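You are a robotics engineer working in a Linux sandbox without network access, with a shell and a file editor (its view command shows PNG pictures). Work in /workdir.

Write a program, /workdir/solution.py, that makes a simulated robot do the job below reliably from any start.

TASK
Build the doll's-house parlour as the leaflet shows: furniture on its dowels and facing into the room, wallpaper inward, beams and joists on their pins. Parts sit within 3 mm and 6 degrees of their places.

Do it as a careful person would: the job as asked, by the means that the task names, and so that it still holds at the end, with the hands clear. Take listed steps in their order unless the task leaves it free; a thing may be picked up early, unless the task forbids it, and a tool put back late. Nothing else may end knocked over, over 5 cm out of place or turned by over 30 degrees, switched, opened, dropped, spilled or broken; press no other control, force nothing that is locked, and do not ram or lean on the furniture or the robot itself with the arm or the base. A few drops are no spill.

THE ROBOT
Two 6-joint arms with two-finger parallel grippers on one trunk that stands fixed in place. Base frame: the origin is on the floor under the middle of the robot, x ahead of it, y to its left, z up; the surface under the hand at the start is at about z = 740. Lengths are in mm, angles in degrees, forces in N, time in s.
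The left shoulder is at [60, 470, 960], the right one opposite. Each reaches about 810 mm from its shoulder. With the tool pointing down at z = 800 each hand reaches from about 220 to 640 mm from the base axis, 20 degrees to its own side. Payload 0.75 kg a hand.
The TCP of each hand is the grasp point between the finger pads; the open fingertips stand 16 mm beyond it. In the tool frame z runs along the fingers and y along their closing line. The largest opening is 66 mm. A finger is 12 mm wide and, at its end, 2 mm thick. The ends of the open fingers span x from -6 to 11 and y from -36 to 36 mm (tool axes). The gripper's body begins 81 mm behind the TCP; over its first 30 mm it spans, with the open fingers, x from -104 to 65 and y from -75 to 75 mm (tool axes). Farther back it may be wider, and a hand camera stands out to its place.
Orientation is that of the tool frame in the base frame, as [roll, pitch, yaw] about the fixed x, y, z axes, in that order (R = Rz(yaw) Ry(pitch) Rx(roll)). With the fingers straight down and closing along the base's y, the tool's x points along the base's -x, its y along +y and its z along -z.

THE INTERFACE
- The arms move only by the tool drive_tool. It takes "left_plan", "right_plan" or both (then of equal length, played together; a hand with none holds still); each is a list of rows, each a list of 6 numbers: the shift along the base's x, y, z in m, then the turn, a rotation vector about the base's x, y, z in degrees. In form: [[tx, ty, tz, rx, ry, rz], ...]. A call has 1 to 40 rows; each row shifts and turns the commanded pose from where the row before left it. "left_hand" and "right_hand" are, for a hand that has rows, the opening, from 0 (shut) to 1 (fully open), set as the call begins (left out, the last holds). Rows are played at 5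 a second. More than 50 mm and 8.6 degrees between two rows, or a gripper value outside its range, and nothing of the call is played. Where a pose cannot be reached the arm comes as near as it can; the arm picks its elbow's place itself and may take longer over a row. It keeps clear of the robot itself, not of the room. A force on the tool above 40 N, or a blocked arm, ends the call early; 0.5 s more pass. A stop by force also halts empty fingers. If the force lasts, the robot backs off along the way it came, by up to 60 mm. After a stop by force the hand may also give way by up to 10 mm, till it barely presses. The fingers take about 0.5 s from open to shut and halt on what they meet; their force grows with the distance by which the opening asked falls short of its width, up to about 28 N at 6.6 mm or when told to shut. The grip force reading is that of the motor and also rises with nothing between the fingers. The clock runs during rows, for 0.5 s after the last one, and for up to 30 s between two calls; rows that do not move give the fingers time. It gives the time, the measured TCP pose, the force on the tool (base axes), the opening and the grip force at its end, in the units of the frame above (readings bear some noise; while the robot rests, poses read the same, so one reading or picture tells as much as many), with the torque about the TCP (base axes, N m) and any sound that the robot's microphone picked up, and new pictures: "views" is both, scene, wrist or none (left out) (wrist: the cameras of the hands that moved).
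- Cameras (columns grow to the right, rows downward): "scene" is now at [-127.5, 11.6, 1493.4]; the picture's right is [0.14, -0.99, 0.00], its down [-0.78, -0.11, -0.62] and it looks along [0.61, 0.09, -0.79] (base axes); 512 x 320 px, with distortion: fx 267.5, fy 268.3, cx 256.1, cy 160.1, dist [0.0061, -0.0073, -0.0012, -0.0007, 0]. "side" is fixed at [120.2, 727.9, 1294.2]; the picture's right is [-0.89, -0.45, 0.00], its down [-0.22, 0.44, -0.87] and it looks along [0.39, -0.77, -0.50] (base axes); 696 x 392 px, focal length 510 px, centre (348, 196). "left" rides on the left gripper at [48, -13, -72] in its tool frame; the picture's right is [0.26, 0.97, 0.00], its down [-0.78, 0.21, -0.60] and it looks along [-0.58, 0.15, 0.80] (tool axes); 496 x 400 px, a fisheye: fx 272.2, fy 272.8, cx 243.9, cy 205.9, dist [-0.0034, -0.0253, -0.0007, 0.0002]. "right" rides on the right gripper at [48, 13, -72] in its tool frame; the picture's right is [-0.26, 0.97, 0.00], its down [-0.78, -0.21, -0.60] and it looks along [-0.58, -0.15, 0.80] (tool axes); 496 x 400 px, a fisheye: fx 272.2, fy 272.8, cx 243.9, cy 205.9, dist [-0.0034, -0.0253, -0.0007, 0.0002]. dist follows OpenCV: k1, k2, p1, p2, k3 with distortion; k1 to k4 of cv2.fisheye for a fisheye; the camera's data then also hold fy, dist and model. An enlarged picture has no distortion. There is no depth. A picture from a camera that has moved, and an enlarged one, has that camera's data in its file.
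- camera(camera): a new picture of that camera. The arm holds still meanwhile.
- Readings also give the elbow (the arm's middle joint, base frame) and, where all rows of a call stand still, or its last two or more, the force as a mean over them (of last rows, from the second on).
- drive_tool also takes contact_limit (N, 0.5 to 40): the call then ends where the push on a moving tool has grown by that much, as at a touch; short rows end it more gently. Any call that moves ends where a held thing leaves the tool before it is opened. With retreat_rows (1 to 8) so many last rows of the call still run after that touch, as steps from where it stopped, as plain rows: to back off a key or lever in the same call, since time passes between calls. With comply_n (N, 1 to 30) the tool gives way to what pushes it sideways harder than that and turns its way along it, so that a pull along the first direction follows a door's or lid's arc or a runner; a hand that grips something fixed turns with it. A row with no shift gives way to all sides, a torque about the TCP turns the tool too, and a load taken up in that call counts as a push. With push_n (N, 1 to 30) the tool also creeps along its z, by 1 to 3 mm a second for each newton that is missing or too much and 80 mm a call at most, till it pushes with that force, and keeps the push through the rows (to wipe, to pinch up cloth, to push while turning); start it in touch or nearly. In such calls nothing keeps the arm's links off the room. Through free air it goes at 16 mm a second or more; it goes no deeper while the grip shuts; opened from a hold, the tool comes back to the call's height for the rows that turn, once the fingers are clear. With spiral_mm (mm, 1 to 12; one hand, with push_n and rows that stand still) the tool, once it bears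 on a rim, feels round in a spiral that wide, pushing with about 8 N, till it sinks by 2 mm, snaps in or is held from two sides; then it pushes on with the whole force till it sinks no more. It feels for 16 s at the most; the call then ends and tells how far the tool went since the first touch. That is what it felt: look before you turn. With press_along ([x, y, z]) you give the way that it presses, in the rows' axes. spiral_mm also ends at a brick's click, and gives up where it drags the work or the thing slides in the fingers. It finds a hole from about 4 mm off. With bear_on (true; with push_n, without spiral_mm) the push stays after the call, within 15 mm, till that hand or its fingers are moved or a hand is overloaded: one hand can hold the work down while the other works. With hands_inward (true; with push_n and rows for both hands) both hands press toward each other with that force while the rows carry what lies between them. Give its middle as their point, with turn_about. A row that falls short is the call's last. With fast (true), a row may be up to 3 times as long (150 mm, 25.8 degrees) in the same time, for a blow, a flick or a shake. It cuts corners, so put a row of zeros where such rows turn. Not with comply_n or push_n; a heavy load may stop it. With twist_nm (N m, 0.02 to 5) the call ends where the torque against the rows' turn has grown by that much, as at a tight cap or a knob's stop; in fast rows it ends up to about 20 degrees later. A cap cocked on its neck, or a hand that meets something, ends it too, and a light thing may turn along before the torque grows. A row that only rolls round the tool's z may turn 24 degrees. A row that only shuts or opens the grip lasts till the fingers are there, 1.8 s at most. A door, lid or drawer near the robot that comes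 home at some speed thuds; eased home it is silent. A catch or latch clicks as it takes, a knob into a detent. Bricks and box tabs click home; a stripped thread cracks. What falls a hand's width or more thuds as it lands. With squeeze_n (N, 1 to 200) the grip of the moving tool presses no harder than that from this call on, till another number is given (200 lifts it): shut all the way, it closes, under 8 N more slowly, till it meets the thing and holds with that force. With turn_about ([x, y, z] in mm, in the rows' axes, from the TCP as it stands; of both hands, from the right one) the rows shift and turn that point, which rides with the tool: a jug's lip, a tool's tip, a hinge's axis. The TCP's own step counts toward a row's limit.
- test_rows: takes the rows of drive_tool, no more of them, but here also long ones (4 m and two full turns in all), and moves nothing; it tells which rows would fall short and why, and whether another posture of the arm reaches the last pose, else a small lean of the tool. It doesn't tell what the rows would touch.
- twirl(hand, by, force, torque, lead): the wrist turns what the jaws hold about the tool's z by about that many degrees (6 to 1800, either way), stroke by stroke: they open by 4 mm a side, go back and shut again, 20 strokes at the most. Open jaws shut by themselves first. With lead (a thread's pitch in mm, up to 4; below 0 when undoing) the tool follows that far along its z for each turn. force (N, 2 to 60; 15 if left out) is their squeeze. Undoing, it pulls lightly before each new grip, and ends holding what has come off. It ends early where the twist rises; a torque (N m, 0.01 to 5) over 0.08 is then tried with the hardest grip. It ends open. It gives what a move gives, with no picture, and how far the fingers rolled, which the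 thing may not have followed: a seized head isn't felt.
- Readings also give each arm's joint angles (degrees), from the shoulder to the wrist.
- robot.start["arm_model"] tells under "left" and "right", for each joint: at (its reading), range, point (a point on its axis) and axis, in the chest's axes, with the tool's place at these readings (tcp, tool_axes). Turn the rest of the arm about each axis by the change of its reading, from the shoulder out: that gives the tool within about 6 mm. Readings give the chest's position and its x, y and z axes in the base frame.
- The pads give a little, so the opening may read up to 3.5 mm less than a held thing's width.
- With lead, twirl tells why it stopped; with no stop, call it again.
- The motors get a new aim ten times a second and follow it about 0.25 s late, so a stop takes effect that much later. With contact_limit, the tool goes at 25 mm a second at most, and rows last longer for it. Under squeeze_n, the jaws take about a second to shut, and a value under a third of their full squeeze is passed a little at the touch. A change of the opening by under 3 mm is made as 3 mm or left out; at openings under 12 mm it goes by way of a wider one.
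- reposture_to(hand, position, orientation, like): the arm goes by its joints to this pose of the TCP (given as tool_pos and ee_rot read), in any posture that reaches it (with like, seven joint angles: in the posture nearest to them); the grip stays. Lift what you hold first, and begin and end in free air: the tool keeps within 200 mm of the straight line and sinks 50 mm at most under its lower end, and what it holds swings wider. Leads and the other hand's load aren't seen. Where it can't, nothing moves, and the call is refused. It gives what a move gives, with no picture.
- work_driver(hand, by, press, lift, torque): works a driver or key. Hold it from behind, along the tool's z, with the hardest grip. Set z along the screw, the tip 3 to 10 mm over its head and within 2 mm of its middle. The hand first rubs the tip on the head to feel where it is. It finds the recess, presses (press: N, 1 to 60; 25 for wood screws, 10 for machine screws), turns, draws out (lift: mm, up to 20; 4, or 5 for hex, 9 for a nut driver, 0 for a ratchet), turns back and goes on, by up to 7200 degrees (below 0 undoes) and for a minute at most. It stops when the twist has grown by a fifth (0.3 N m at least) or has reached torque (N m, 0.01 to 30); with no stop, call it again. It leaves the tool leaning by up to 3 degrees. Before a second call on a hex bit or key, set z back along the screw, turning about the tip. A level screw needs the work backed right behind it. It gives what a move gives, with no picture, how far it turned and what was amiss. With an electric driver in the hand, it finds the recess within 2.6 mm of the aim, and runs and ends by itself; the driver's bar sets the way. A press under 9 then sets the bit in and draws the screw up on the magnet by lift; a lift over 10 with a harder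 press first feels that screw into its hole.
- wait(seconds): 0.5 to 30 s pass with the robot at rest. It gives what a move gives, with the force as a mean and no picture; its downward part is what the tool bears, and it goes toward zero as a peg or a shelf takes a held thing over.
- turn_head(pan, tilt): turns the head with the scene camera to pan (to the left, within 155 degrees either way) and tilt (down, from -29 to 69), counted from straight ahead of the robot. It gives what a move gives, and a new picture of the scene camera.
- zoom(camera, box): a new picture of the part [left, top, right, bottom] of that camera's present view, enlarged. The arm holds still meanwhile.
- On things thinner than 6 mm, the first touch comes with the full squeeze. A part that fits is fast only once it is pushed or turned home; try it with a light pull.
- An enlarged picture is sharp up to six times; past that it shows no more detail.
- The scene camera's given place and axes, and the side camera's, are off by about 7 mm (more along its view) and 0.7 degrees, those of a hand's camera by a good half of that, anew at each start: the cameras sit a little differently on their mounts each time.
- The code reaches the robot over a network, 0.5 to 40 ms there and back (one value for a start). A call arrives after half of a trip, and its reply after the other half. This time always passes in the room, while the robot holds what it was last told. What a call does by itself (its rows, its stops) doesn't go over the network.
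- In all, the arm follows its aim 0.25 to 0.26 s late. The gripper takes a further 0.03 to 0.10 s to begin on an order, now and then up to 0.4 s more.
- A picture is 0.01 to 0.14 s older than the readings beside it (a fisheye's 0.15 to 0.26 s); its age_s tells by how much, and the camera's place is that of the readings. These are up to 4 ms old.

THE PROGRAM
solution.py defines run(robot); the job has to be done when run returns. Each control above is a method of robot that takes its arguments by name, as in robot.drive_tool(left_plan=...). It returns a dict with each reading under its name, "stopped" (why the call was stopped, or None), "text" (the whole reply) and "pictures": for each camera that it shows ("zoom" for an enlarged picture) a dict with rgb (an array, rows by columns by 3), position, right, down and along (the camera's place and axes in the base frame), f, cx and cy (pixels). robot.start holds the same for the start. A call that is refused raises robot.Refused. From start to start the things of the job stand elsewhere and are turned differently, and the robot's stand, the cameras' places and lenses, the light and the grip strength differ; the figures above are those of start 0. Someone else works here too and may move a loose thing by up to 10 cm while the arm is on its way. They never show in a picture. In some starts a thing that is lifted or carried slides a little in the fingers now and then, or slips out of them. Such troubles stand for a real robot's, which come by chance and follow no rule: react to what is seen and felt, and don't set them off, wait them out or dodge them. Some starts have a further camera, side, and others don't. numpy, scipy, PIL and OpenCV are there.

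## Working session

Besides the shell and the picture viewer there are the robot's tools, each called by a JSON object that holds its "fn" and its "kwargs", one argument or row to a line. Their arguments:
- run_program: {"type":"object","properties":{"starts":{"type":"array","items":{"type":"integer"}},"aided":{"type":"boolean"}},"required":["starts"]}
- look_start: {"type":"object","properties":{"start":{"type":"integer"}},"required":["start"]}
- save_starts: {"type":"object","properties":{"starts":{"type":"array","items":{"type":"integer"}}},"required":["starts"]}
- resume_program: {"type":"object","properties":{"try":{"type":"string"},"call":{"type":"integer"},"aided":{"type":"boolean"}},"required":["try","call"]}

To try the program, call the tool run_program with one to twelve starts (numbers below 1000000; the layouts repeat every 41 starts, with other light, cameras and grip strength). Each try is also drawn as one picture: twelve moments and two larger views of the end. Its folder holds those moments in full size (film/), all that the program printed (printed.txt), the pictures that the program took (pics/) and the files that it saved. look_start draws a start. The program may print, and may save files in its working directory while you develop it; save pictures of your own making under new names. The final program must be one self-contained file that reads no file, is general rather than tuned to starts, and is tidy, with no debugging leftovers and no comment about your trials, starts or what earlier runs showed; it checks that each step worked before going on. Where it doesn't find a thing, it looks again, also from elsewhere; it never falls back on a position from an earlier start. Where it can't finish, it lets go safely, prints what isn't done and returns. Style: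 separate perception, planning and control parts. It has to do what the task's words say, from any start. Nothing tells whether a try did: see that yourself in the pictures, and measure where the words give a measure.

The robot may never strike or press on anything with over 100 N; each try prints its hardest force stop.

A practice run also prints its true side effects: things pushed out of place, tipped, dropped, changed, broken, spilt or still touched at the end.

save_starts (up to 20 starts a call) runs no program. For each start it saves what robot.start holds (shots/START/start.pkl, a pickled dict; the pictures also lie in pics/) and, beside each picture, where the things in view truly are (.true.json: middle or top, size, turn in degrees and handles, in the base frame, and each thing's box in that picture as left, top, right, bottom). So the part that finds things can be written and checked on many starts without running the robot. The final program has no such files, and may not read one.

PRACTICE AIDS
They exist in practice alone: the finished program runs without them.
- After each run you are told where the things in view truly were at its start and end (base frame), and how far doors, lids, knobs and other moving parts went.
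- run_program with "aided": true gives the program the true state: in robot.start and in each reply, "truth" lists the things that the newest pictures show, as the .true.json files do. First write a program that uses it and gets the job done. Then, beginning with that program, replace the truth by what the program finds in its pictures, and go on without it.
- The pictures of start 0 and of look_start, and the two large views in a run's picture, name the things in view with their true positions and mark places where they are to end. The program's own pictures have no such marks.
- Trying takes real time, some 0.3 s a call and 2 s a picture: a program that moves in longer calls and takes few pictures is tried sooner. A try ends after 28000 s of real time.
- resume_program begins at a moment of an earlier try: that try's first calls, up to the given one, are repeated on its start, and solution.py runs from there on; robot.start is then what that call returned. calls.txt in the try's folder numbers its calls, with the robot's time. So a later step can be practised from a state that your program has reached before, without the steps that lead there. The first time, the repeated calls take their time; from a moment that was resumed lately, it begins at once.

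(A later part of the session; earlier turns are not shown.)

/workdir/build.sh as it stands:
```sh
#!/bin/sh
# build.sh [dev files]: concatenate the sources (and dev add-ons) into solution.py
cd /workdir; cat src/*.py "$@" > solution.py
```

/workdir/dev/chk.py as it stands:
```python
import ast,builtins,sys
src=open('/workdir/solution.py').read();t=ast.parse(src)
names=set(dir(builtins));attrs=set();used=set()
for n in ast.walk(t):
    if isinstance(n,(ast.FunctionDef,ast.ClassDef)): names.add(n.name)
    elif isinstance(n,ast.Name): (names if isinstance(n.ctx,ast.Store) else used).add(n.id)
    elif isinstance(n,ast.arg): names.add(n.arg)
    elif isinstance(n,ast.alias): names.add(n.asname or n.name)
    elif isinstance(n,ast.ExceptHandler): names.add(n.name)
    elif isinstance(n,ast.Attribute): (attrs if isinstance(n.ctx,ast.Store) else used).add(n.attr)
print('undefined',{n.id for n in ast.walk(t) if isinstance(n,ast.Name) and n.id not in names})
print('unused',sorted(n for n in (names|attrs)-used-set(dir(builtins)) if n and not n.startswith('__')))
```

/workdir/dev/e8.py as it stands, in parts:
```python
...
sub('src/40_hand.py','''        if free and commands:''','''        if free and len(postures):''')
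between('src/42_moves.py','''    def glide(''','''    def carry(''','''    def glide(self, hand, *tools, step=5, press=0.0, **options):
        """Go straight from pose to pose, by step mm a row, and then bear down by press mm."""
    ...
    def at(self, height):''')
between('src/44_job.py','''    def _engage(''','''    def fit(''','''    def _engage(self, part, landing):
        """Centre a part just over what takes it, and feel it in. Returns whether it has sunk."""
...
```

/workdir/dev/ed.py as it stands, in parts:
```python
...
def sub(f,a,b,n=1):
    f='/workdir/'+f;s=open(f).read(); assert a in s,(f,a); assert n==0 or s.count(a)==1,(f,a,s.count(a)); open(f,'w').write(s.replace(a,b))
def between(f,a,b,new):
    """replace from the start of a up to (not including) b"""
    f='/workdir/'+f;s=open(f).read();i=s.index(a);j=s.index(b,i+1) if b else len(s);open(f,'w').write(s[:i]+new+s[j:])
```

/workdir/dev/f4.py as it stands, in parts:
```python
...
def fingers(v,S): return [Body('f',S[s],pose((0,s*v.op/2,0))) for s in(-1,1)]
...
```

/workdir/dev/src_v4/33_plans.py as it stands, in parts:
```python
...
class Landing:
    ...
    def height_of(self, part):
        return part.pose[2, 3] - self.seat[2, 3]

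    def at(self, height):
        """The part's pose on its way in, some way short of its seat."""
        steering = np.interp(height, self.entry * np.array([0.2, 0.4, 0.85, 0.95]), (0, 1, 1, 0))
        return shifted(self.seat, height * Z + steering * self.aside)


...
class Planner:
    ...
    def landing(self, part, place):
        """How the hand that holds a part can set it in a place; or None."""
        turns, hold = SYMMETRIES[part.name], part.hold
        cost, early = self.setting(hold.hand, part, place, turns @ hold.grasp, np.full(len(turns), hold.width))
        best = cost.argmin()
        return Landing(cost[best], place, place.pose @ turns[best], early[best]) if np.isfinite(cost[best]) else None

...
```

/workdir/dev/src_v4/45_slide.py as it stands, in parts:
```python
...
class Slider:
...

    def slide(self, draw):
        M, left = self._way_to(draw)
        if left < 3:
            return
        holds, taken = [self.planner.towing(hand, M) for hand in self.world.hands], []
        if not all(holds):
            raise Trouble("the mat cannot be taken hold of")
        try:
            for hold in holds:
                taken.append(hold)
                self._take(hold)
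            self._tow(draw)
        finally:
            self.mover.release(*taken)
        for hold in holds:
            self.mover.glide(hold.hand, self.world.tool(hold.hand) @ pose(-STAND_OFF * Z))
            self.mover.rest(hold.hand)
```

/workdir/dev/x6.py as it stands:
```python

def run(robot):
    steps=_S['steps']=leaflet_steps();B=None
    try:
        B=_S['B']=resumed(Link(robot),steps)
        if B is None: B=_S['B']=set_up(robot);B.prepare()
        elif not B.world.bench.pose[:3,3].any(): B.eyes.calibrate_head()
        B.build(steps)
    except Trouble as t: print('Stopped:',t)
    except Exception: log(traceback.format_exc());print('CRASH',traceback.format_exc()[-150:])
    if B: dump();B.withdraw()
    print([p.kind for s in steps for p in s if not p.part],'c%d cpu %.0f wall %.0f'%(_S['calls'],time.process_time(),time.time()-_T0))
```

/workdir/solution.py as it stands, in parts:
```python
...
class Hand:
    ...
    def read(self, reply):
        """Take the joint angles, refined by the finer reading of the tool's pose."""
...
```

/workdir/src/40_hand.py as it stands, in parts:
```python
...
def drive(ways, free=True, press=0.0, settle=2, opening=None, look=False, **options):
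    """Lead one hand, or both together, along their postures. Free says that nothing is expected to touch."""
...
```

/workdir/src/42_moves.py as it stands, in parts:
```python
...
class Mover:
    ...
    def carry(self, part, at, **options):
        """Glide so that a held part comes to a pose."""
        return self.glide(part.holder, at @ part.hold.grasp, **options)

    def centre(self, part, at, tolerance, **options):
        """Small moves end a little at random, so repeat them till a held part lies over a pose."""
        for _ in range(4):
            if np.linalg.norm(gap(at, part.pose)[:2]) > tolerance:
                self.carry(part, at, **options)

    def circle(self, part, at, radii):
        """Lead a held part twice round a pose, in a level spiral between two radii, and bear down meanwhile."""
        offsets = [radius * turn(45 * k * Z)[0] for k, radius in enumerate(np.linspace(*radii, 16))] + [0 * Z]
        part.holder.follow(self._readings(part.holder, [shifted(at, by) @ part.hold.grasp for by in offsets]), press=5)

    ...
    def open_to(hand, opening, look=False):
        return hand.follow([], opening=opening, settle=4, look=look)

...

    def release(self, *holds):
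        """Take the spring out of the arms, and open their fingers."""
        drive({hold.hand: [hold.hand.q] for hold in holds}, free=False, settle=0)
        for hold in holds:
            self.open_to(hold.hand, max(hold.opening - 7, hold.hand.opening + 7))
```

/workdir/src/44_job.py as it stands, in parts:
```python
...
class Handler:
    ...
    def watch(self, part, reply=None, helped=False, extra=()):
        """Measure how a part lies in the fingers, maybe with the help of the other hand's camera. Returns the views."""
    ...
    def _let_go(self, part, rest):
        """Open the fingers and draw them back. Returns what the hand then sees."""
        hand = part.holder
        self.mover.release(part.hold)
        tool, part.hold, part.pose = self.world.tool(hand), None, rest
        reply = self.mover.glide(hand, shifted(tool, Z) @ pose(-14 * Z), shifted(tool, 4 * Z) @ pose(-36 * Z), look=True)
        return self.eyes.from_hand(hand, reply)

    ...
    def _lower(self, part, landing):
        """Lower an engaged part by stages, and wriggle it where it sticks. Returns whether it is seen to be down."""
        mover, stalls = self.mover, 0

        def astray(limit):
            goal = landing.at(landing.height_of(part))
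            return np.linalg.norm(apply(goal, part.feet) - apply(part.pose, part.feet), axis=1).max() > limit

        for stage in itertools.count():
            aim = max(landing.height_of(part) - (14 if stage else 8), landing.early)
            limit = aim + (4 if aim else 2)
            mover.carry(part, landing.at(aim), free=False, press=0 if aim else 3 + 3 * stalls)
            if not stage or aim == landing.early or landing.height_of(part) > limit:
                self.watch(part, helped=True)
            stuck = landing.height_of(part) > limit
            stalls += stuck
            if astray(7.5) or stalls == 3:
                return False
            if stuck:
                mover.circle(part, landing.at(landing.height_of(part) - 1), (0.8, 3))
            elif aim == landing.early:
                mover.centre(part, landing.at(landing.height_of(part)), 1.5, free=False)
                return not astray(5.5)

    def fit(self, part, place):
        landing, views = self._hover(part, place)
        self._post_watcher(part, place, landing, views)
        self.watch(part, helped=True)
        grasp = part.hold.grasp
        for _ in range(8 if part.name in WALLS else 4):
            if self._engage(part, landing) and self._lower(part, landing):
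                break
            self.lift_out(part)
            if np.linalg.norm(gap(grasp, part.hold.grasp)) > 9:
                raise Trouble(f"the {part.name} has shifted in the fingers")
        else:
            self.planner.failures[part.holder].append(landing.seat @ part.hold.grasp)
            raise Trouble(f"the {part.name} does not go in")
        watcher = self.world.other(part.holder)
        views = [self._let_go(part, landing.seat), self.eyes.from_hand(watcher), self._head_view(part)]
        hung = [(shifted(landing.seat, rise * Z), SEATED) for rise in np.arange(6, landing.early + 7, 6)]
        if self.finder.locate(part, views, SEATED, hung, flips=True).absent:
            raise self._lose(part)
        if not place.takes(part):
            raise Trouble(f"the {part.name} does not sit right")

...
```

```bash
cd /workdir && rm -f dev/origin.txt && python3 - <<'EOF'
import sys; sys.path.insert(0,'dev')
from ed import *
between('src/42_moves.py','    def release(self, *holds):',None,'''    def release(self, hold):
        self.open_to(hold.hand, max(hold.opening - 7, hold.hand.opening + 7))
''')
sub('src/45_slide.py','''        finally:
            self.mover.release(*taken)
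''','''        finally:
            self._let_go(taken)
''')
sub('src/45_slide.py','''    def slide(self, draw):''','''    def _let_go(self, holds):
        """Take the spring out of the arms, and open their fingers."""
        drive({hold.hand: [hold.hand.q] for hold in holds}, free=False, settle=0)
        for hold in holds:
            self.mover.release(hold)

    def slide(self, draw):''')
between('src/44_job.py','        for stage in itertools.count():','    def fit(self','''        for stage in itertools.count():
            aim = max(landing.height_of(part) - (14 if stage else 8), landing.early)
            limit, press, last = aim + (4 if aim else 2), 0 if aim else 3 + 3 * stalls, aim == landing.early
            mover.carry(part, landing.at(aim), free=False, press=press)
            if not stage or last or landing.height_of(part) > limit:
                self.watch(part, helped=True)
            if last and landing.height_of(part) <= limit and not astray(7.5):
                mover.centre(part, landing.at(landing.height_of(part)), 1.5, free=False, press=press)
            stuck = landing.height_of(part) > limit
            stalls += stuck
            if astray(7.5) or stalls == 3:
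                return False
            if stuck:
                mover.circle(part, landing.at(landing.height_of(part) - 1), (0.8, 3))
            elif last:
                return not astray(5.5)

''')
EOF
cat src/00_head.py; cat src/23_world.py src/24_kit.py
```

```text
"""Build the doll's-house parlour with two arms.

The file has four parts: geometry and models, perception, planning and control.
Lengths are in mm and angles in degrees; a pose is a 4 x 4 matrix.
"""
import contextlib
import copy
import itertools

import cv2
import numpy as np
from scipy.ndimage import gaussian_filter1d, maximum_filter1d
from scipy.spatial import ConvexHull
from scipy.spatial.transform import Rotation

# ======================================================================================
# Geometry
# ======================================================================================

X, Y, Z = np.eye(3)


def unit(v):
    v = np.asarray(v, float)
    return v / np.maximum(np.linalg.norm(v, axis=-1, keepdims=True), 1e-12)


def turn(vector):
    """Rotation matrix of a rotation vector in degrees."""
    return cv2.Rodrigues(np.radians(np.asarray(vector, float)))[0]


def turn_vector(matrix):
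    return Rotation.from_matrix(matrix[:3, :3]).as_rotvec(degrees=True)


def pose(position=(0, 0, 0), rotation=None):
    T = np.eye(4)
    T[:3, 3] = position
    if rotation is not None:
        T[:3, :3] = rotation
    return T


def upright(x, y, z, yaw):
    return pose((x, y, z), turn(yaw * Z))


def inverse(T):
    return pose(-T[:3, :3].T @ T[:3, 3], T[:3, :3].T)


def apply(T, points):
    return np.asarray(points, float) @ T[:3, :3].T + T[:3, 3]


def shifted(T, by):
    return pose(T[:3, 3] + by, T[:3, :3])


def motion(twist, pivot):
    """The rigid motion that turns by twist[3:] about pivot and shifts by twist[:3]."""
    R = turn(twist[3:])
    return pose(pivot + twist[:3] - R @ pivot, R)


def level_motion(old, new):
    """The motion on a level surface that takes two points to two others."""
    a, b = (complex(*(pair[1] - pair[0])[:2]) for pair in (old, new))
    return motion(np.r_[(new - old).mean(0) * (1, 1, 0), np.angle(b / a, deg=True) * Z], old.mean(0))


def twist_of(M, pivot):
    return np.r_[apply(M, pivot) - pivot, turn_vector(M)]


def gap(A, B):
    """Shift and turn, in the outer frame, that lead from pose A to pose B."""
    return np.r_[B[:3, 3] - A[:3, 3], turn_vector(B[:3, :3] @ A[:3, :3].T)]


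def blend(A, B, share):
    step = gap(A, B) * share
    return pose(A[:3, 3] + step[:3], turn(step[3:]) @ A[:3, :3])


def yaw_of(T):
    return np.degrees(np.arctan2(T[1, 0], T[0, 0]))


def lean_of(T):
    return np.degrees(np.arccos(np.clip(T[2, 2], -1, 1)))


def slab(z, xs, ys):
    return [(x, y, z) for x in xs for y in ys]


def brick(xs, ys, zs):
    return slab(zs[0], xs, ys) + slab(zs[1], xs, ys)


class Solid:
    """A convex piece of one colour. Trust says how well its edges match the real thing."""

    def __init__(self, points, colour, trust=1.0):
        self.points, self.colour, self.trust = np.asarray(points, float), colour, trust


def box(xs, ys, zs, colour, trust=1.0):
    return Solid(list(itertools.product(xs, ys, zs)), colour, trust)


def lathe(x, y, profile, colour, trust=1.0, sides=12):
    """A round piece about an upright axis; profile lists (radius, height)."""
    a = np.arange(sides) * 2 * np.pi / sides
    grow = 2 / (1 + np.cos(np.pi / sides))
    return Solid([(x + grow * r * np.cos(t), y + grow * r * np.sin(t), z)
                  for r, z in profile for t in a], colour, trust)


def moved(solid, T):
    return Solid(apply(T, solid.points), solid.colour, solid.trust)


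class Shape:
    """Convex solids and printed lines, laid out for ray casting, edge sampling and clearance tests."""

    def __init__(self, solids, lines=()):
        self.solids, self.lines = solids, np.array(lines, float).reshape(-1, 2, 3)
        self.points = np.vstack([s.points for s in solids])
        planes, owner, edges, volumes, first = [], [], [], [], 0
        for index, solid in enumerate(solids):
            hull = ConvexHull(solid.points)
            alike = np.abs(hull.equations[:, None] - hull.equations).max(-1) < 1e-5
            kept, face = np.unique(alike.argmax(1), return_inverse=True)
            for a, neighbours in enumerate(hull.neighbors):
                for k, b in enumerate(neighbours):
                    if face[a] < face[b]:
                        ends = np.delete(hull.simplices[a], k) + first
                        edges.append((*ends, face[a] + len(owner), face[b] + len(owner)))
            planes.append(hull.equations[kept])
            volumes.append(hull.volume)
            owner += [index] * len(kept)
            first += len(solid.points)
        self.planes, self.owner, self.edges = np.vstack(planes), np.array(owner), np.array(edges)
        normals = self.planes[:, :3]
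        self.creased = (normals[self.edges[:, 2]] * normals[self.edges[:, 3]]).sum(1) < 0.6
        self.colours = np.array([solids[i].colour for i in owner], float)
        self.trust = np.array([solids[i].trust for i in owner])
        self.low, self.high = self.points.min(0), self.points.max(0)
        self.middle = (self.low + self.high) / 2
        self.centre = np.average([s.points.mean(0) for s in solids], axis=0, weights=volumes)
        self.radius = np.linalg.norm(self.points - self.middle, axis=1).max()
        spans = [np.c_[s.points.min(0), s.points.max(0)] for s in solids]
        self.blocks = np.array([brick(*span) for span in spans if np.ptp(span, axis=1).min() > 0.6], float)

    def cast(self, origin, rays):
        """For rays from one origin: one over the distance to the first hit (0: none), and its face."""
        height = self.planes[:, :3] @ origin + self.planes[:, 3]
        height[np.abs(height) < 1e-6] = 1e-6
        outside = np.bincount(self.owner, height > 0) > 0
        front = np.flatnonzero(height > 0)
        back = np.flatnonzero((height < 0) & outside[self.owner])
        if not len(front):
            return np.zeros(len(rays)), np.zeros(len(rays), int)
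        slopes = (-self.planes[:, :3] / height[:, None]).astype(np.float32)
        rays = rays.T.astype(np.float32)
        entries = slopes[front] @ rays
        starts = np.flatnonzero(np.diff(self.owner[front], prepend=-1))
        enter = np.minimum.reduceat(entries, starts)
        leave = np.maximum.reduceat(slopes[back] @ rays,
                                    np.flatnonzero(np.diff(self.owner[back], prepend=-1)))
        enter[(enter <= leave) | (enter < 0)] = 0
        solid = np.flatnonzero(outside)[enter.argmax(0)]
        entries[self.owner[front][:, None] != solid] = np.inf
        return enter.max(0), front[entries.argmin(0)]


class Body:
    """A shape at a pose."""

    def __init__(self, name, shape, at=None):
        self.name, self.shape, self.pose = name, shape, np.eye(4) if at is None else at

    @property
    def middle(self):
        return apply(self.pose, self.shape.middle)


class Hold:
    """A hand's grasp on a part, as the tool's pose in the part's frame."""

    def __init__(self, hand, grasp, width, weakness):
        self.hand, self.grasp, self.width, self.weakness = hand, grasp, width, weakness

    @property
    def opening(self):
        return min(self.width + PLAY, FULL_OPENING)

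    @property
    def gripping(self):
        return self.hand.opening > 0.8


class Part(Body):
    """A loose part: where it is, how it is held, and which place it fills."""

    def __init__(self, kind, at):
        super().__init__(kind, SHAPES[kind], at)
        self.hold, self.place = None, None
        self.feet = np.array([(x, 0, self.shape.low[2]) for x in (self.shape.low[0], self.shape.high[0])])

    @property
    def holder(self):
        return self.hold and self.hold.hand

    @property
    def corners(self):
        return apply(self.pose, self.shape.points)

    @property
    def on_bench(self):
        return self.corners[:, 2].min() < BENCH_TOP / 2


class World:
    """What is known of the bench and the arms, in the kit frame. The mat can slide, so the bench has a pose too."""

    def __init__(self, kit, hands):
        self.reckoning, self.hands, self.parts = Reckoning(kit), hands, []
        self.bench = Body("bench", BENCH_SHAPE)
        self.fixtures = FIXTURES + [self.bench]

    def shift_kit(self, M):
        """Take in that the mat has slid by a motion, with all that is on it."""
        self.reckoning.shift_kit(M)
        for thing in [self.bench] + [part for part in self.parts if part.on_bench]:
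            thing.pose = inverse(M) @ thing.pose
        self.refresh()

    def tool(self, hand):
        return self.reckoning.tool(hand.side, hand.q)

    def links(self, hand):
        bend, shift = self.reckoning.errors(hand.side, hand.q)
        return inverse(self.reckoning.kit) @ pose(shift) @ link_poses(hand.side, hand.q + bend)

    def other(self, hand):
        return next(h for h in self.hands if h is not hand)

    def load(self, hand):
        return next((part for part in self.parts if part.holder is hand), None)

    def held(self):
        return [part for part in self.parts if part.hold]

    def loose(self):
        return [part for part in self.parts if not part.hold and not part.place]

    def besides(self, *things):
        """The fixtures and the parts, but for some."""
        return [thing for thing in self.fixtures + self.parts if thing not in things]

    def vacant(self, slot):
        return all(np.linalg.norm(gap(slot, part.pose)[:3] * (1, 0.4, 1)) > 15 for part in self.parts)

    def unseat(self, part):
        if part.place:
            part.place.part, part.place = None, None

    def forget(self, part):
        self.unseat(part)
        self.parts.remove(part)

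    def refresh(self, _reply=None):
        for hand in self.hands:
            self.reckoning.arrive(hand.side, hand.q)
        for part in self.held():
            part.pose = self.tool(part.holder) @ inverse(part.hold.grasp)

    def put(self, part, at):
        """Give a part a new pose. If it is held, it rides with the hand from there on."""
        part.pose = at
        if part.hold:
            part.hold.grasp = inverse(at) @ self.tool(part.holder)

    def finger_masks(self, hand, tool=None):
        tool = self.tool(hand) if tool is None else tool
        return [Body("finger", FINGER_MASKS[s], tool @ pose((0, s * hand.opening / 2, 0))) for s in (-1, 1)]

    def arm_masks(self, hand):
        links = self.links(hand)
        return (self.finger_masks(hand) + [Body("palm", PALM_MASKS[hand.side], links[5])]
                + [Body("link", shape, links[k]) for k, shape in LINK_MASKS.items()])


def find_kit(view):
    """The kit's pose in the frame of view.pose, from a picture of the whole bench; None if it isn't there."""
    cell, bench = 6.0, Body("bench", BENCH_SHAPE)
    xs, ys = np.meshgrid(np.arange(-100, 1200, cell), np.arange(-900, 900, cell), indexing="ij")
    pixels = view.project(np.dstack([xs, ys, np.full_like(xs, 755)]))
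    hues = np.ascontiguousarray(tone(view.sample(pixels))[..., 1:], np.float32)
    us, vs = np.meshgrid(np.arange(-432, 433, cell), np.arange(-432, 433, cell), indexing="ij")
    eye = np.array([0, 0, 5000.0])
    plan = Hits(FIXTURES + [bench], eye, unit(np.dstack([us, vs, 0 * us]).reshape(-1, 3) - eye))
    pattern = np.nan_to_num(tone(plan.colour)[:, 1:]).reshape(us.shape + (2,)).astype(np.float32)
    region = ((us > MAT_X[0] - 30) & (us < MAT_X[1] + 30) & (np.abs(vs) < MAT_Y[1] + 30)).astype(np.float32)
    pattern = (pattern - pattern[region > 0].mean(0)) * region[..., None]
    best, middle = (0, None), (len(us) - 1) / 2
    for yaw in range(-90, 91, 5):
        turned = cv2.warpAffine(pattern, cv2.getRotationMatrix2D((middle, middle), yaw, 1), us.shape)
        _, score, _, (column, row) = cv2.minMaxLoc(cv2.matchTemplate(hues, turned, cv2.TM_CCORR))
        if score > best[0]:
            best = score, upright(xs[row, 0] + middle * cell, ys[0, column] + middle * cell, 750, yaw)
    if best[1] is None:
        return None
    read = view.pose
    view.pose = inverse(best[1]) @ read
    view.balance(FIXTURES)

    def move(M):
        view.pose = inverse(M) @ view.pose

    fit = align(lambda: [Outline(view, FIXTURES, [bench])], move, np.zeros(3), spread_of(9, (0.7, 0.7, 2)), rounds=6)
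    if fit is None or fit.share < 0.4:
        return None
    level = turn(yaw_of(read @ inverse(view.pose)) * Z)
    return pose(read[:3, 3] - level @ view.pose[:3, 3], level)
```

```bash
cd /workdir && cat src/10_models.py src/31_grasps.py
```

```text
# ======================================================================================
# Models. The kit frame has its origin under the middle of the parlour floor, on the mat,
# with x to the back of the room and y to its left. A part's own frame has x along its
# long side and its front towards -y, with the origin in the middle of its foot.
# ======================================================================================

GREEN, BENCH, PINE, OAK, DARK = (98, 128, 108), (180, 160, 106), (164, 138, 88), (202, 165, 90), (78, 70, 58)
RUG, CREAM, BLACK, DOWEL, WALNUT = (164, 71, 63), (215, 208, 148), (18, 17, 14), (205, 188, 130), (98, 71, 46)
PALE, WHITE, BLUE, RUBBER = (210, 196, 135), (220, 232, 208), (58, 77, 108), (30, 29, 26)

FLOOR_TOP, BENCH_TOP = 18.0, -10.0
MAT_X, MAT_Y = (-190.0, 130.0), (-400.0, 400.0)
MAT_CORNERS = np.array(slab(0, MAT_X, MAT_Y))
BENCH_X, BENCH_Y = (-240.0, 560.0), 645.0
SOCKETS = [(x, y) for x in (65, -65) for y in (100, -100)]
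POST_HEIGHT, BEAM_HEIGHT = 110.0, 9.5


def both(size):
    return np.array([-size, size], float)


def peg(x, y, z, radius, height, trust):
    return lathe(x, y, [(radius, z), (radius, z + height - 1.3), (radius - 0.9, z + height)], DOWEL, trust)


def patch(x, y, z, radius, colour):
    return lathe(x, y, [(radius, z), (radius, z + 0.05)], colour, 0.4)


def dial(x, y, z, radius, colour):
    return moved(patch(0, 0, 0, radius, colour), pose((x, y, z), turn(90 * X)))


def cushion(xs, ys, zs, bevel=1.5):
    spans = [(min(s), max(s)) for s in (xs, ys, zs)]
    points = [p for k in range(3) for p in itertools.product(
        *[(low, high) if j == k else (low + bevel, high - bevel) for j, (low, high) in enumerate(spans)])]
    return Solid(points, BLUE, 0.6)


def mat_shape():
    lines = [[(x, MAT_Y[0], 0), (x, MAT_Y[1], 0)] for x in 50 * np.arange(-3, 4) - 30.55]
    lines += [[(MAT_X[0], y, 0), (MAT_X[1], y, 0)] for y in 50 * np.arange(-7, 8) - 0.42]
    return Shape([box((-190, 129.2), both(399.85), (-0.05, 0), GREEN),
                  box((-189.99, 129.19), both(399.84), (BENCH_TOP, -0.02), (150, 110, 60))], lines)


DOWELS = [(52, 74), (52, 48), (52, 18), (52, -18), (53, -63), (-18, 32), (-8.84, -34.63), (-19.16, -49.37)]


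def floor_shape():
    top = FLOOR_TOP - 0.15
    solids = [box(both(83.1), both(118), (0, top), DARK), box(both(83.11), both(94.75), (top - 0.01, top + 0.02), OAK),
              box((-59.9, 19.8), (-76, 68.5), (top, top + 0.04), CREAM, 0.3),
              box((-58, 17.9), (-74.1, 66.6), (top, top + 0.06), RUG)]
    solids += [box(x + both(5.2), y + both(5.2), (top, top + 0.03), BLACK, 0.5) for x, y in SOCKETS]
    solids += [peg(x, y, top, 2.45, 6.6, 0.5) for x, y in DOWELS]
    for side in (-1, 1):
        solids += [box(side * np.array([84.1, 92]), both(60), (0, 7.5), PINE),
                   box(both(50), side * np.array([119, 127]), (0, 7.5), PINE)]
    border = [(x, y, top + 0.06) for x, y in ((-49.6, -65.7), (9.5, -65.7), (9.5, 58.2), (-49.6, 58.2))]
    return Shape(solids, [(border[k], border[k - 1]) for k in range(4)])


def wall_rack_shape():
    solids = []
    for x, side in itertools.product((-45.1, 24.8, 94.8), (-1, 1)):
        xs = x + side * np.array([3, 9.9])
        solids.append(box(xs, 272 + both(55.8), (0, 5.3), PINE))
        solids += [box(xs, 272 + end + both(3.8), (5.3, 17.3), PINE) for end in (-50, 50)]
    return Shape(solids)


BENCH_SHAPE = Shape([box(BENCH_X, both(BENCH_Y), (-40, BENCH_TOP), BENCH, 1e-9)])
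POST_RACK = Body("post rack", Shape([box(-145 + both(16), 272 + both(96), (0, 14), PINE)]))
RAILS = Body("rails", Shape([box((-45, 113.9), y + both(3.9), (0, 7.8), PINE) for y in (-330, -220.3)]))
FIXTURES = [Body("mat", mat_shape()), Body("floor", floor_shape()), Body("wall rack", wall_rack_shape()), POST_RACK, RAILS]


def fireplace_shape():
    return Shape([box(both(28), both(8.95), (0, 8.2), WHITE), box(both(28), both(8.95), (48.2, 51.8), WHITE),
                  box(both(26), (-4.9, 8.94), (38.2, 48.2), WHITE), box(both(16), (6.4, 8.93), (8.2, 38.2), (36, 36, 32))]
                 + [box((16 * s, 26 * s), (-4.9, 8.94), (8.2, 38.2), WHITE) for s in (-1, 1)])


def dresser_shape():
    return Shape([box(both(23), both(8.9), (0, 36.1), PALE), box(both(23), (-1.8, 8.9), (36.1, 76.2), PALE),
                  box(both(23), (-4.85, 8.9), (76.2, 78.9), PALE),
                  box(both(22.9), (-1.82, -1.8), (36.1, 76.2), (125, 115, 75), 0.3)]
                 + [dial(x, -1.82, z, 5, WHITE) for x in (-14.5, 0, 14.5) for z in (47.5, 66)])


def clock_shape():
    return Shape([box(both(10.9), both(7.8), (0, 7.8), WALNUT), box(both(9.9), both(6.6), (7.8, 22), WALNUT),
                  box(both(7.4), (-5.2, 6.2), (22, 64.4), WALNUT), box(both(9.9), both(6.8), (64.4, 84.9), WALNUT),
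                  dial(0, -6.8, 74.5, 7.6, WHITE)])


def armchair_shape():
    return Shape([box(both(16.85), both(15.85), (0, 9.2), WALNUT), cushion(both(11), (-15.75, 9.2), (7.7, 18.6)),
                  cushion(both(16.8), (9.2, 15.8), (7.7, 43.85))]
                 + [cushion((11 * s, 16.8 * s), (-15.75, 9.2), (7.7, 27.9)) for s in (-1, 1)])


def table_shape():
    return Shape([lathe(0, 0, [(13.65, 0), (13.65, 7.9)], WALNUT, sides=24), lathe(0, 0, [(5.6, 7.9), (5.6, 26)], WALNUT),
                  lathe(0, 0, [(20.95, 26), (20.95, 33)], (108, 80, 56), sides=24)])


def post_shape():
    corners = [box((2.8 * a, 8.75 * a), (2.8 * b, 8.75 * b), (0, POST_HEIGHT + 0.01), WALNUT) for a in (-1, 1) for b in (-1, 1)]
    return Shape(corners + [box(both(4.85), both(4.85), (0, POST_HEIGHT), (68, 48, 31), 0.3), peg(0, 0, POST_HEIGHT, 3, 11, 1),
                            box(both(4.8), both(4.8), (-11, 0), WALNUT)])


def wall_shape(half, paper, fittings):
    """A papered panel; fittings lists (half width, heights, how far proud, colour, trust)."""
    return Shape([box(both(half), both(2), (0, 107.6), PALE),
                  box(both(half + 0.01), (-2.02, -2), (32.9, 107.61), paper),
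                  box(both(half + 0.01), (-2.02, -2), (-0.01, 32.9), (205, 215, 190))]
                 + [box(both(w), (-2 - proud, -2), zs, colour, trust) for w, zs, proud, colour, trust in fittings])


def beam_shape():
    return Shape([box(both(108.8), both(9), (0, BEAM_HEIGHT), WALNUT)]
                 + [peg(x, 0, BEAM_HEIGHT, 2.35, 9.4, 0.6) for x in both(36)]
                 + [patch(x, 0, BEAM_HEIGHT, 3.6, (30, 24, 18)) for x in both(100)])


def joist_shape():
    return Shape([box(both(74), both(6.5), (0, 8.7), PALE)] + [patch(x, 0, 8.7, 2.95, (78, 66, 40)) for x in both(65)])


SHAPES = {
    "fireplace": fireplace_shape(), "dresser": dresser_shape(), "clock": clock_shape(),
    "armchair": armchair_shape(), "table": table_shape(), "post": post_shape(),
    "long wall": wall_shape(94.35, (232, 222, 128), [(17.8, (61.9, 87.6), 1.5, (200, 165, 65), 0.5),
                                                    (15.3, (64.4, 85.1), 1.52, (135, 175, 155), 0.4)]),
    "door wall": wall_shape(59.25, (215, 166, 152), [(18.8, (0.1, 82.5), 0.5, (102, 88, 62), 1)]),
    "window wall": wall_shape(59.25, (134, 177, 135), [(21.9, (34.2, 89.8), 1.5, WHITE, 1),
                                                      (18.9, (37.7, 86.3), 1.52, (125, 170, 195), 0.4)]),
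    "beam": beam_shape(), "joist": joist_shape(), "post rack": POST_RACK.shape, "rails": RAILS.shape}

TURNS = {"table": 24, "post": 4, "beam": 2, "joist": 2}
SYMMETRIES = {kind: np.array([upright(0, 0, 0, 360 * k / TURNS.get(kind, 1)) for k in range(TURNS.get(kind, 1))])
              for kind in SHAPES}


class Book(dict):
    """A table whose entries are worked out when first asked for."""

    def __init__(self, make):
        super().__init__()
        self.make = make

    def __missing__(self, key):
        self[key] = self.make(key)
        return self[key]


def finger_shape(side, trust, grow=0.0):
    """One finger in the tool frame, with the hand shut."""
    wider = both(grow)
    tip = slab(16 + grow, wider + (-1.1, 8.9), wider + (-0.1, 1.4))
    knuckle = slab(-34, wider + (-18.7, 18.7), wider + (4.7, 23.4))
    root = (slab(-34.01, wider + (-19.7, 20.7), wider + (4.2, 25)) + slab(-46, wider + (-27, 30), wider + (4, 27))
            + slab(-56, wider + (-27, 30), wider + (4.5, 27)) + slab(-78, (-20, 20), wider + (5, 28)))
    return Shape([Solid(np.array(tip + knuckle) * (1, side, 1), RUBBER, trust),
                  Solid(np.array(root) * (1, side, 1), RUBBER, 0)])


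FINGERS = {side: finger_shape(side, 1) for side in (-1, 1)}
FINGER_MASKS = {side: finger_shape(side, 0, 1.2) for side in (-1, 1)}
FULL_OPENING = 66.0


# ======================================================================================
# Planning: where the parts go, and how they can be held
# ======================================================================================

class Place:
    """Where a part of some kind belongs.

    Entry is how far above its seat it begins to engage, early how far above the seat it may
    be let go (being guided by then), and aside how it is steered round things on its way down.
    """

    def __init__(self, kind, at, entry, early=0, aside=0 * X):
        self.kind, self.pose, self.entry, self.early, self.aside = kind, at, entry, early, aside
        self.part = None

    def suits(self, at, leniency=1.0):
        """Whether a part at some pose lies closely enough."""
        turns, middle = self.pose @ SYMMETRIES[self.kind], SHAPES[self.kind].middle
        angle = min(np.linalg.norm(gap(turned, at)[3:]) for turned in turns) if self.kind != "table" else lean_of(at)
        off = apply(at, middle) - apply(self.pose, middle)
        return np.linalg.norm([*off[:2], max(off[2], 0)]) < 2.6 * leniency and angle < 4.5 * leniency

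    def takes(self, part):
        """Count a part as set here, if it suits."""
        if self.suits(part.pose):
            self.part, part.place = part, self
        return self.part is part


def leaflet_steps():
    """The places, grouped in the steps of the leaflet."""
    def on_dowels(kind, x, y, yaw):
        return Place(kind, upright(x, y, FLOOR_TOP, yaw), 6.5)

    def in_slots(kind, x, y, yaw, aside=0 * X):
        return Place(kind, upright(x, y, FLOOR_TOP, yaw), POST_HEIGHT, 40, aside)

    eaves = FLOOR_TOP + POST_HEIGHT
    return [[on_dowels("fireplace", 52, 0, -90), on_dowels("dresser", 52, 61, -90), on_dowels("clock", 53, -63, -90)],
            [on_dowels("table", -18, 32, -90), on_dowels("armchair", -14, -42, -125)],
            [Place("post", upright(x, y, FLOOR_TOP, -90), 11) for x, y in SOCKETS],
            [in_slots("long wall", 65, 0, -90, 1.8 * X)],
            [in_slots("window wall", 0, 100, 0), in_slots("door wall", 0, -100, 180)],
            [Place("beam", upright(x, 0, eaves, -90), 11, 5) for x in (65, -65)],
            [Place("joist", upright(0, y, eaves + BEAM_HEIGHT, 0), 9.4, 3) for y in (36, -36)]]


PAD_POINTS = np.array([(x, 0, z) for x in np.linspace(-1, 8, 7) for z in np.linspace(-0.5, 13.5, 10)])


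class Pinch:
    """A block of a part, in some frame, on whose two faces across one axis the pads can bear."""

    def __init__(self, axis, xs, ys, zs, frame=None, cost=0.0):
        self.axis, self.spans, self.cost = axis, np.sort([xs, ys, zs], axis=1), cost
        self.frame = np.eye(4) if frame is None else frame
        self.width, self.tiny = np.ptp(self.spans[axis]), np.ptp(self.spans, axis=1).max() < 10

    def weakness(self, tools):
        """For tool poses in the part's frame: a cost for how little of the pads bears, infinite if it is too little."""
        tools, margin = inverse(self.frame) @ tools, 0.3 + 3 * np.eye(3)[self.axis]
        pads = PAD_POINTS @ tools[:, :3, :3].transpose(0, 2, 1) + tools[:, None, :3, 3]
        bears = ((pads > self.spans[:, 0] - margin) & (pads < self.spans[:, 1] + margin)).all(2)
        count = bears.sum(1) + 1e-9
        spread = np.linalg.norm(PAD_POINTS - (bears @ PAD_POINTS / count[:, None])[:, None], axis=2)
        strength = (spread * bears).sum(1) / count
        good = (count > 7.5) & (strength > 1.5) if self.tiny else (count > 13) & (strength > 2.3)
        return np.where(good & (np.abs(tools[:, self.axis, 1]) > 0.97),
                        self.cost + 0.8 * (5 - strength) + 1.5 * (1 - count / len(PAD_POINTS)), np.inf)


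def by_faces(xs, ys, zs, axes=(0, 1)):
    return [Pinch(axis, xs, ys, zs) for axis in axes]


def by_corners(xs, ys, zs):
    """Pinches on two opposite upright edges of a block."""
    angle, half = np.degrees(np.arctan2(np.ptp(ys), np.ptp(xs))), np.hypot(np.ptp(xs), np.ptp(ys)) / 2
    return [Pinch(0, both(half), both(2.5), zs, upright(np.mean(xs), np.mean(ys), 0, yaw), 2.5) for yaw in both(angle)]


def by_pin(x, radius, zs):
    return [Pinch(0, both(radius), both(radius), zs, upright(x, 0, 0, yaw), 3.0) for yaw in range(-45, 46, 15)]


def wall_pinches(half, clear):
    return [Pinch(1, both(half), both(2), (90, 107.6))] + [Pinch(1, (clear * s, half * s), both(2), (0, 107.6)) for s in (-1, 1)]


PINCHES = {
    "clock": [p for block in ((both(9.9), both(6.8), (64.4, 84.9)), (both(7.4), (-5.2, 6.2), (22, 64.4)))
              for p in by_faces(*block) + by_corners(*block)],
    "fireplace": by_faces(both(26), (-4.9, 8.9), (8.2, 48.2), [0]) + by_corners(both(26), (-4.9, 8.9), (8.2, 48.2))
                 + by_faces(both(28), both(8.95), (48.2, 51.8))
                 + [Pinch(1, (16 * s, 26 * s), (-4.9, 8.9), (8.2, 48.2)) for s in (-1, 1)]
                 + [p for xs in ((-26, -16), (16, 26)) for p in by_corners(xs, (-4.9, 8.9), (8.2, 38.2))],
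    "dresser": [Pinch(0, both(23), (-1.8, 8.9), (36, 79)), Pinch(1, both(23), (-1.8, 8.9), (36, 76)),
                Pinch(1, both(23), (-4.85, 8.9), (76.2, 78.9))] + by_faces(both(23), both(8.9), (0, 36))
               + by_corners(both(23), (-1.8, 8.9), (36, 76)) + by_corners(both(23), both(8.9), (0, 36)),
    "armchair": [Pinch(0, both(16.8), both(15), (0, 27)), Pinch(0, both(16.8), (9.7, 15.3), (20, 43)),
                 Pinch(1, both(16), (9.2, 15.8), (28, 43))],
    "table": [Pinch(0, both(21), both(3), (26, 33)), Pinch(0, both(13.65), both(3), (0, 7.9)),
              Pinch(2, (8, 20), both(8), (26, 33))],
    "post": [Pinch(0, both(8.75), both(8.75), (0, POST_HEIGHT))],
    "long wall": wall_pinches(94.3, 64), "door wall": wall_pinches(59.2, 29), "window wall": wall_pinches(59.2, 29),
    "beam": by_faces((0, 108.8), both(9), (0, BEAM_HEIGHT), (1, 2)) + by_pin(36, 2.35, (BEAM_HEIGHT, BEAM_HEIGHT + 8.8)),
    "joist": by_faces((0, 74), both(6.5), (0, 8.7), (1, 2)),
    "post rack": [Pinch(0, -145 + both(16), 272 + both(96), (1, 14))],
    "rails": [Pinch(1, (-45, 40), y + both(3.9), (1, 7.8)) for y in (-330, -220.3)]}


def weakness_of(kind, tools, width):
    """A cost for each of some grasps of one width, which allows for the part sliding down a little."""
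    def least(poses):
        return np.min([np.full(len(tools), 9)]
                      + [pinch.weakness(turned @ poses) for pinch in PINCHES[kind] if abs(pinch.width - width) < 4.5
                         for turned in (SYMMETRIES[kind] if len(tools) == 1 else [np.eye(4)])], 0)

    return 0.7 * least(tools) + 0.2 * least(pose(5 * Z) @ tools) + 0.1 * least(pose(10 * Z) @ tools)


class Grasps:
    """The ways to hold a kind of part: tool poses in its frame, their widths and a cost for weakness.

    Grasps of one family differ only by a symmetry of the part.
    """

    def __init__(self, kind):
        self.kind, self.own = kind, Obstacles([(SHAPES[kind].blocks, np.eye(4))])
        poses, width, cost = (np.concatenate(c) for c in zip(*map(self._on_block, PINCHES[kind])))
        copies = len(SYMMETRIES[kind])
        self.poses = (SYMMETRIES[kind][:, None] @ poses).reshape(-1, 4, 4)
        self.width, self.cost, self.families = np.tile(width, copies), np.tile(cost, copies), len(poses)

    def _on_block(self, pinch):
        axis, width, tiny = pinch.axis, pinch.width, pinch.tiny
        closing, across = np.eye(3)[axis], np.eye(3)[axis - 1]
        offsets = np.arange(-7.5, 8, 1.25) if tiny else np.array([-7.5, -3.5, 0, 3.5, 7.5])
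        steps = [[span.mean()] if k == axis else span.mean() + offsets if np.ptp(span) <= 13 else
                 np.linspace(*span + (3, -3), int(np.clip(np.ptp(span) / 7, 1, 8)) * 2 - 1) for k, span in enumerate(pinch.spans)]
        turns = [np.c_[np.cross(y, z), y, z] for y in (closing, -closing)
                 for z in [turn(angle * closing) @ across for angle in range(0, 360, 10)]]
        poses = pinch.frame @ np.array([pose(spot - R @ PAD, R) for spot in itertools.product(*steps) for R in turns])
        poses = poses[np.isfinite(pinch.weakness(poses))]
        fingers = hand_pieces(1, width + (3.5 if tiny else 1))[:4]
        palm = np.vstack([hand_pieces(side, 0)[4:] for side in (-1, 1)])
        free = self.own.clearance(palm, poses, 10) > 8
        for nudge in ((1.5, 0, 1.5), (-1.5, 0, 0), (0, 0, -12)):
            free[free] = self.own.clearance(fingers, poses[free] @ pose(np.array(nudge) * (0.6 if tiny else 1)), 1) > 0.2
        return poses[free], np.full(free.sum(), width), weakness_of(self.kind, poses[free], width)


GRASPS = Book(Grasps)
```

```bash
cd /workdir && python3 dev/chk.py; ./build.sh dev/spy.py dev/state.py dev/rec.py dev/x6.py && python3 -c "import ast;ast.parse(open('solution.py').read())"; ls dev/origin.txt dev/overlays; df -h /workdir | tail -1
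```

```text
undefined set()
unused ['_', '_reply', 'ps', 'truth_parts']
dev/overlays
/dev/vda        252G   25G   58G  30% /
ls: cannot access 'dev/origin.txt': No such file or directory
```

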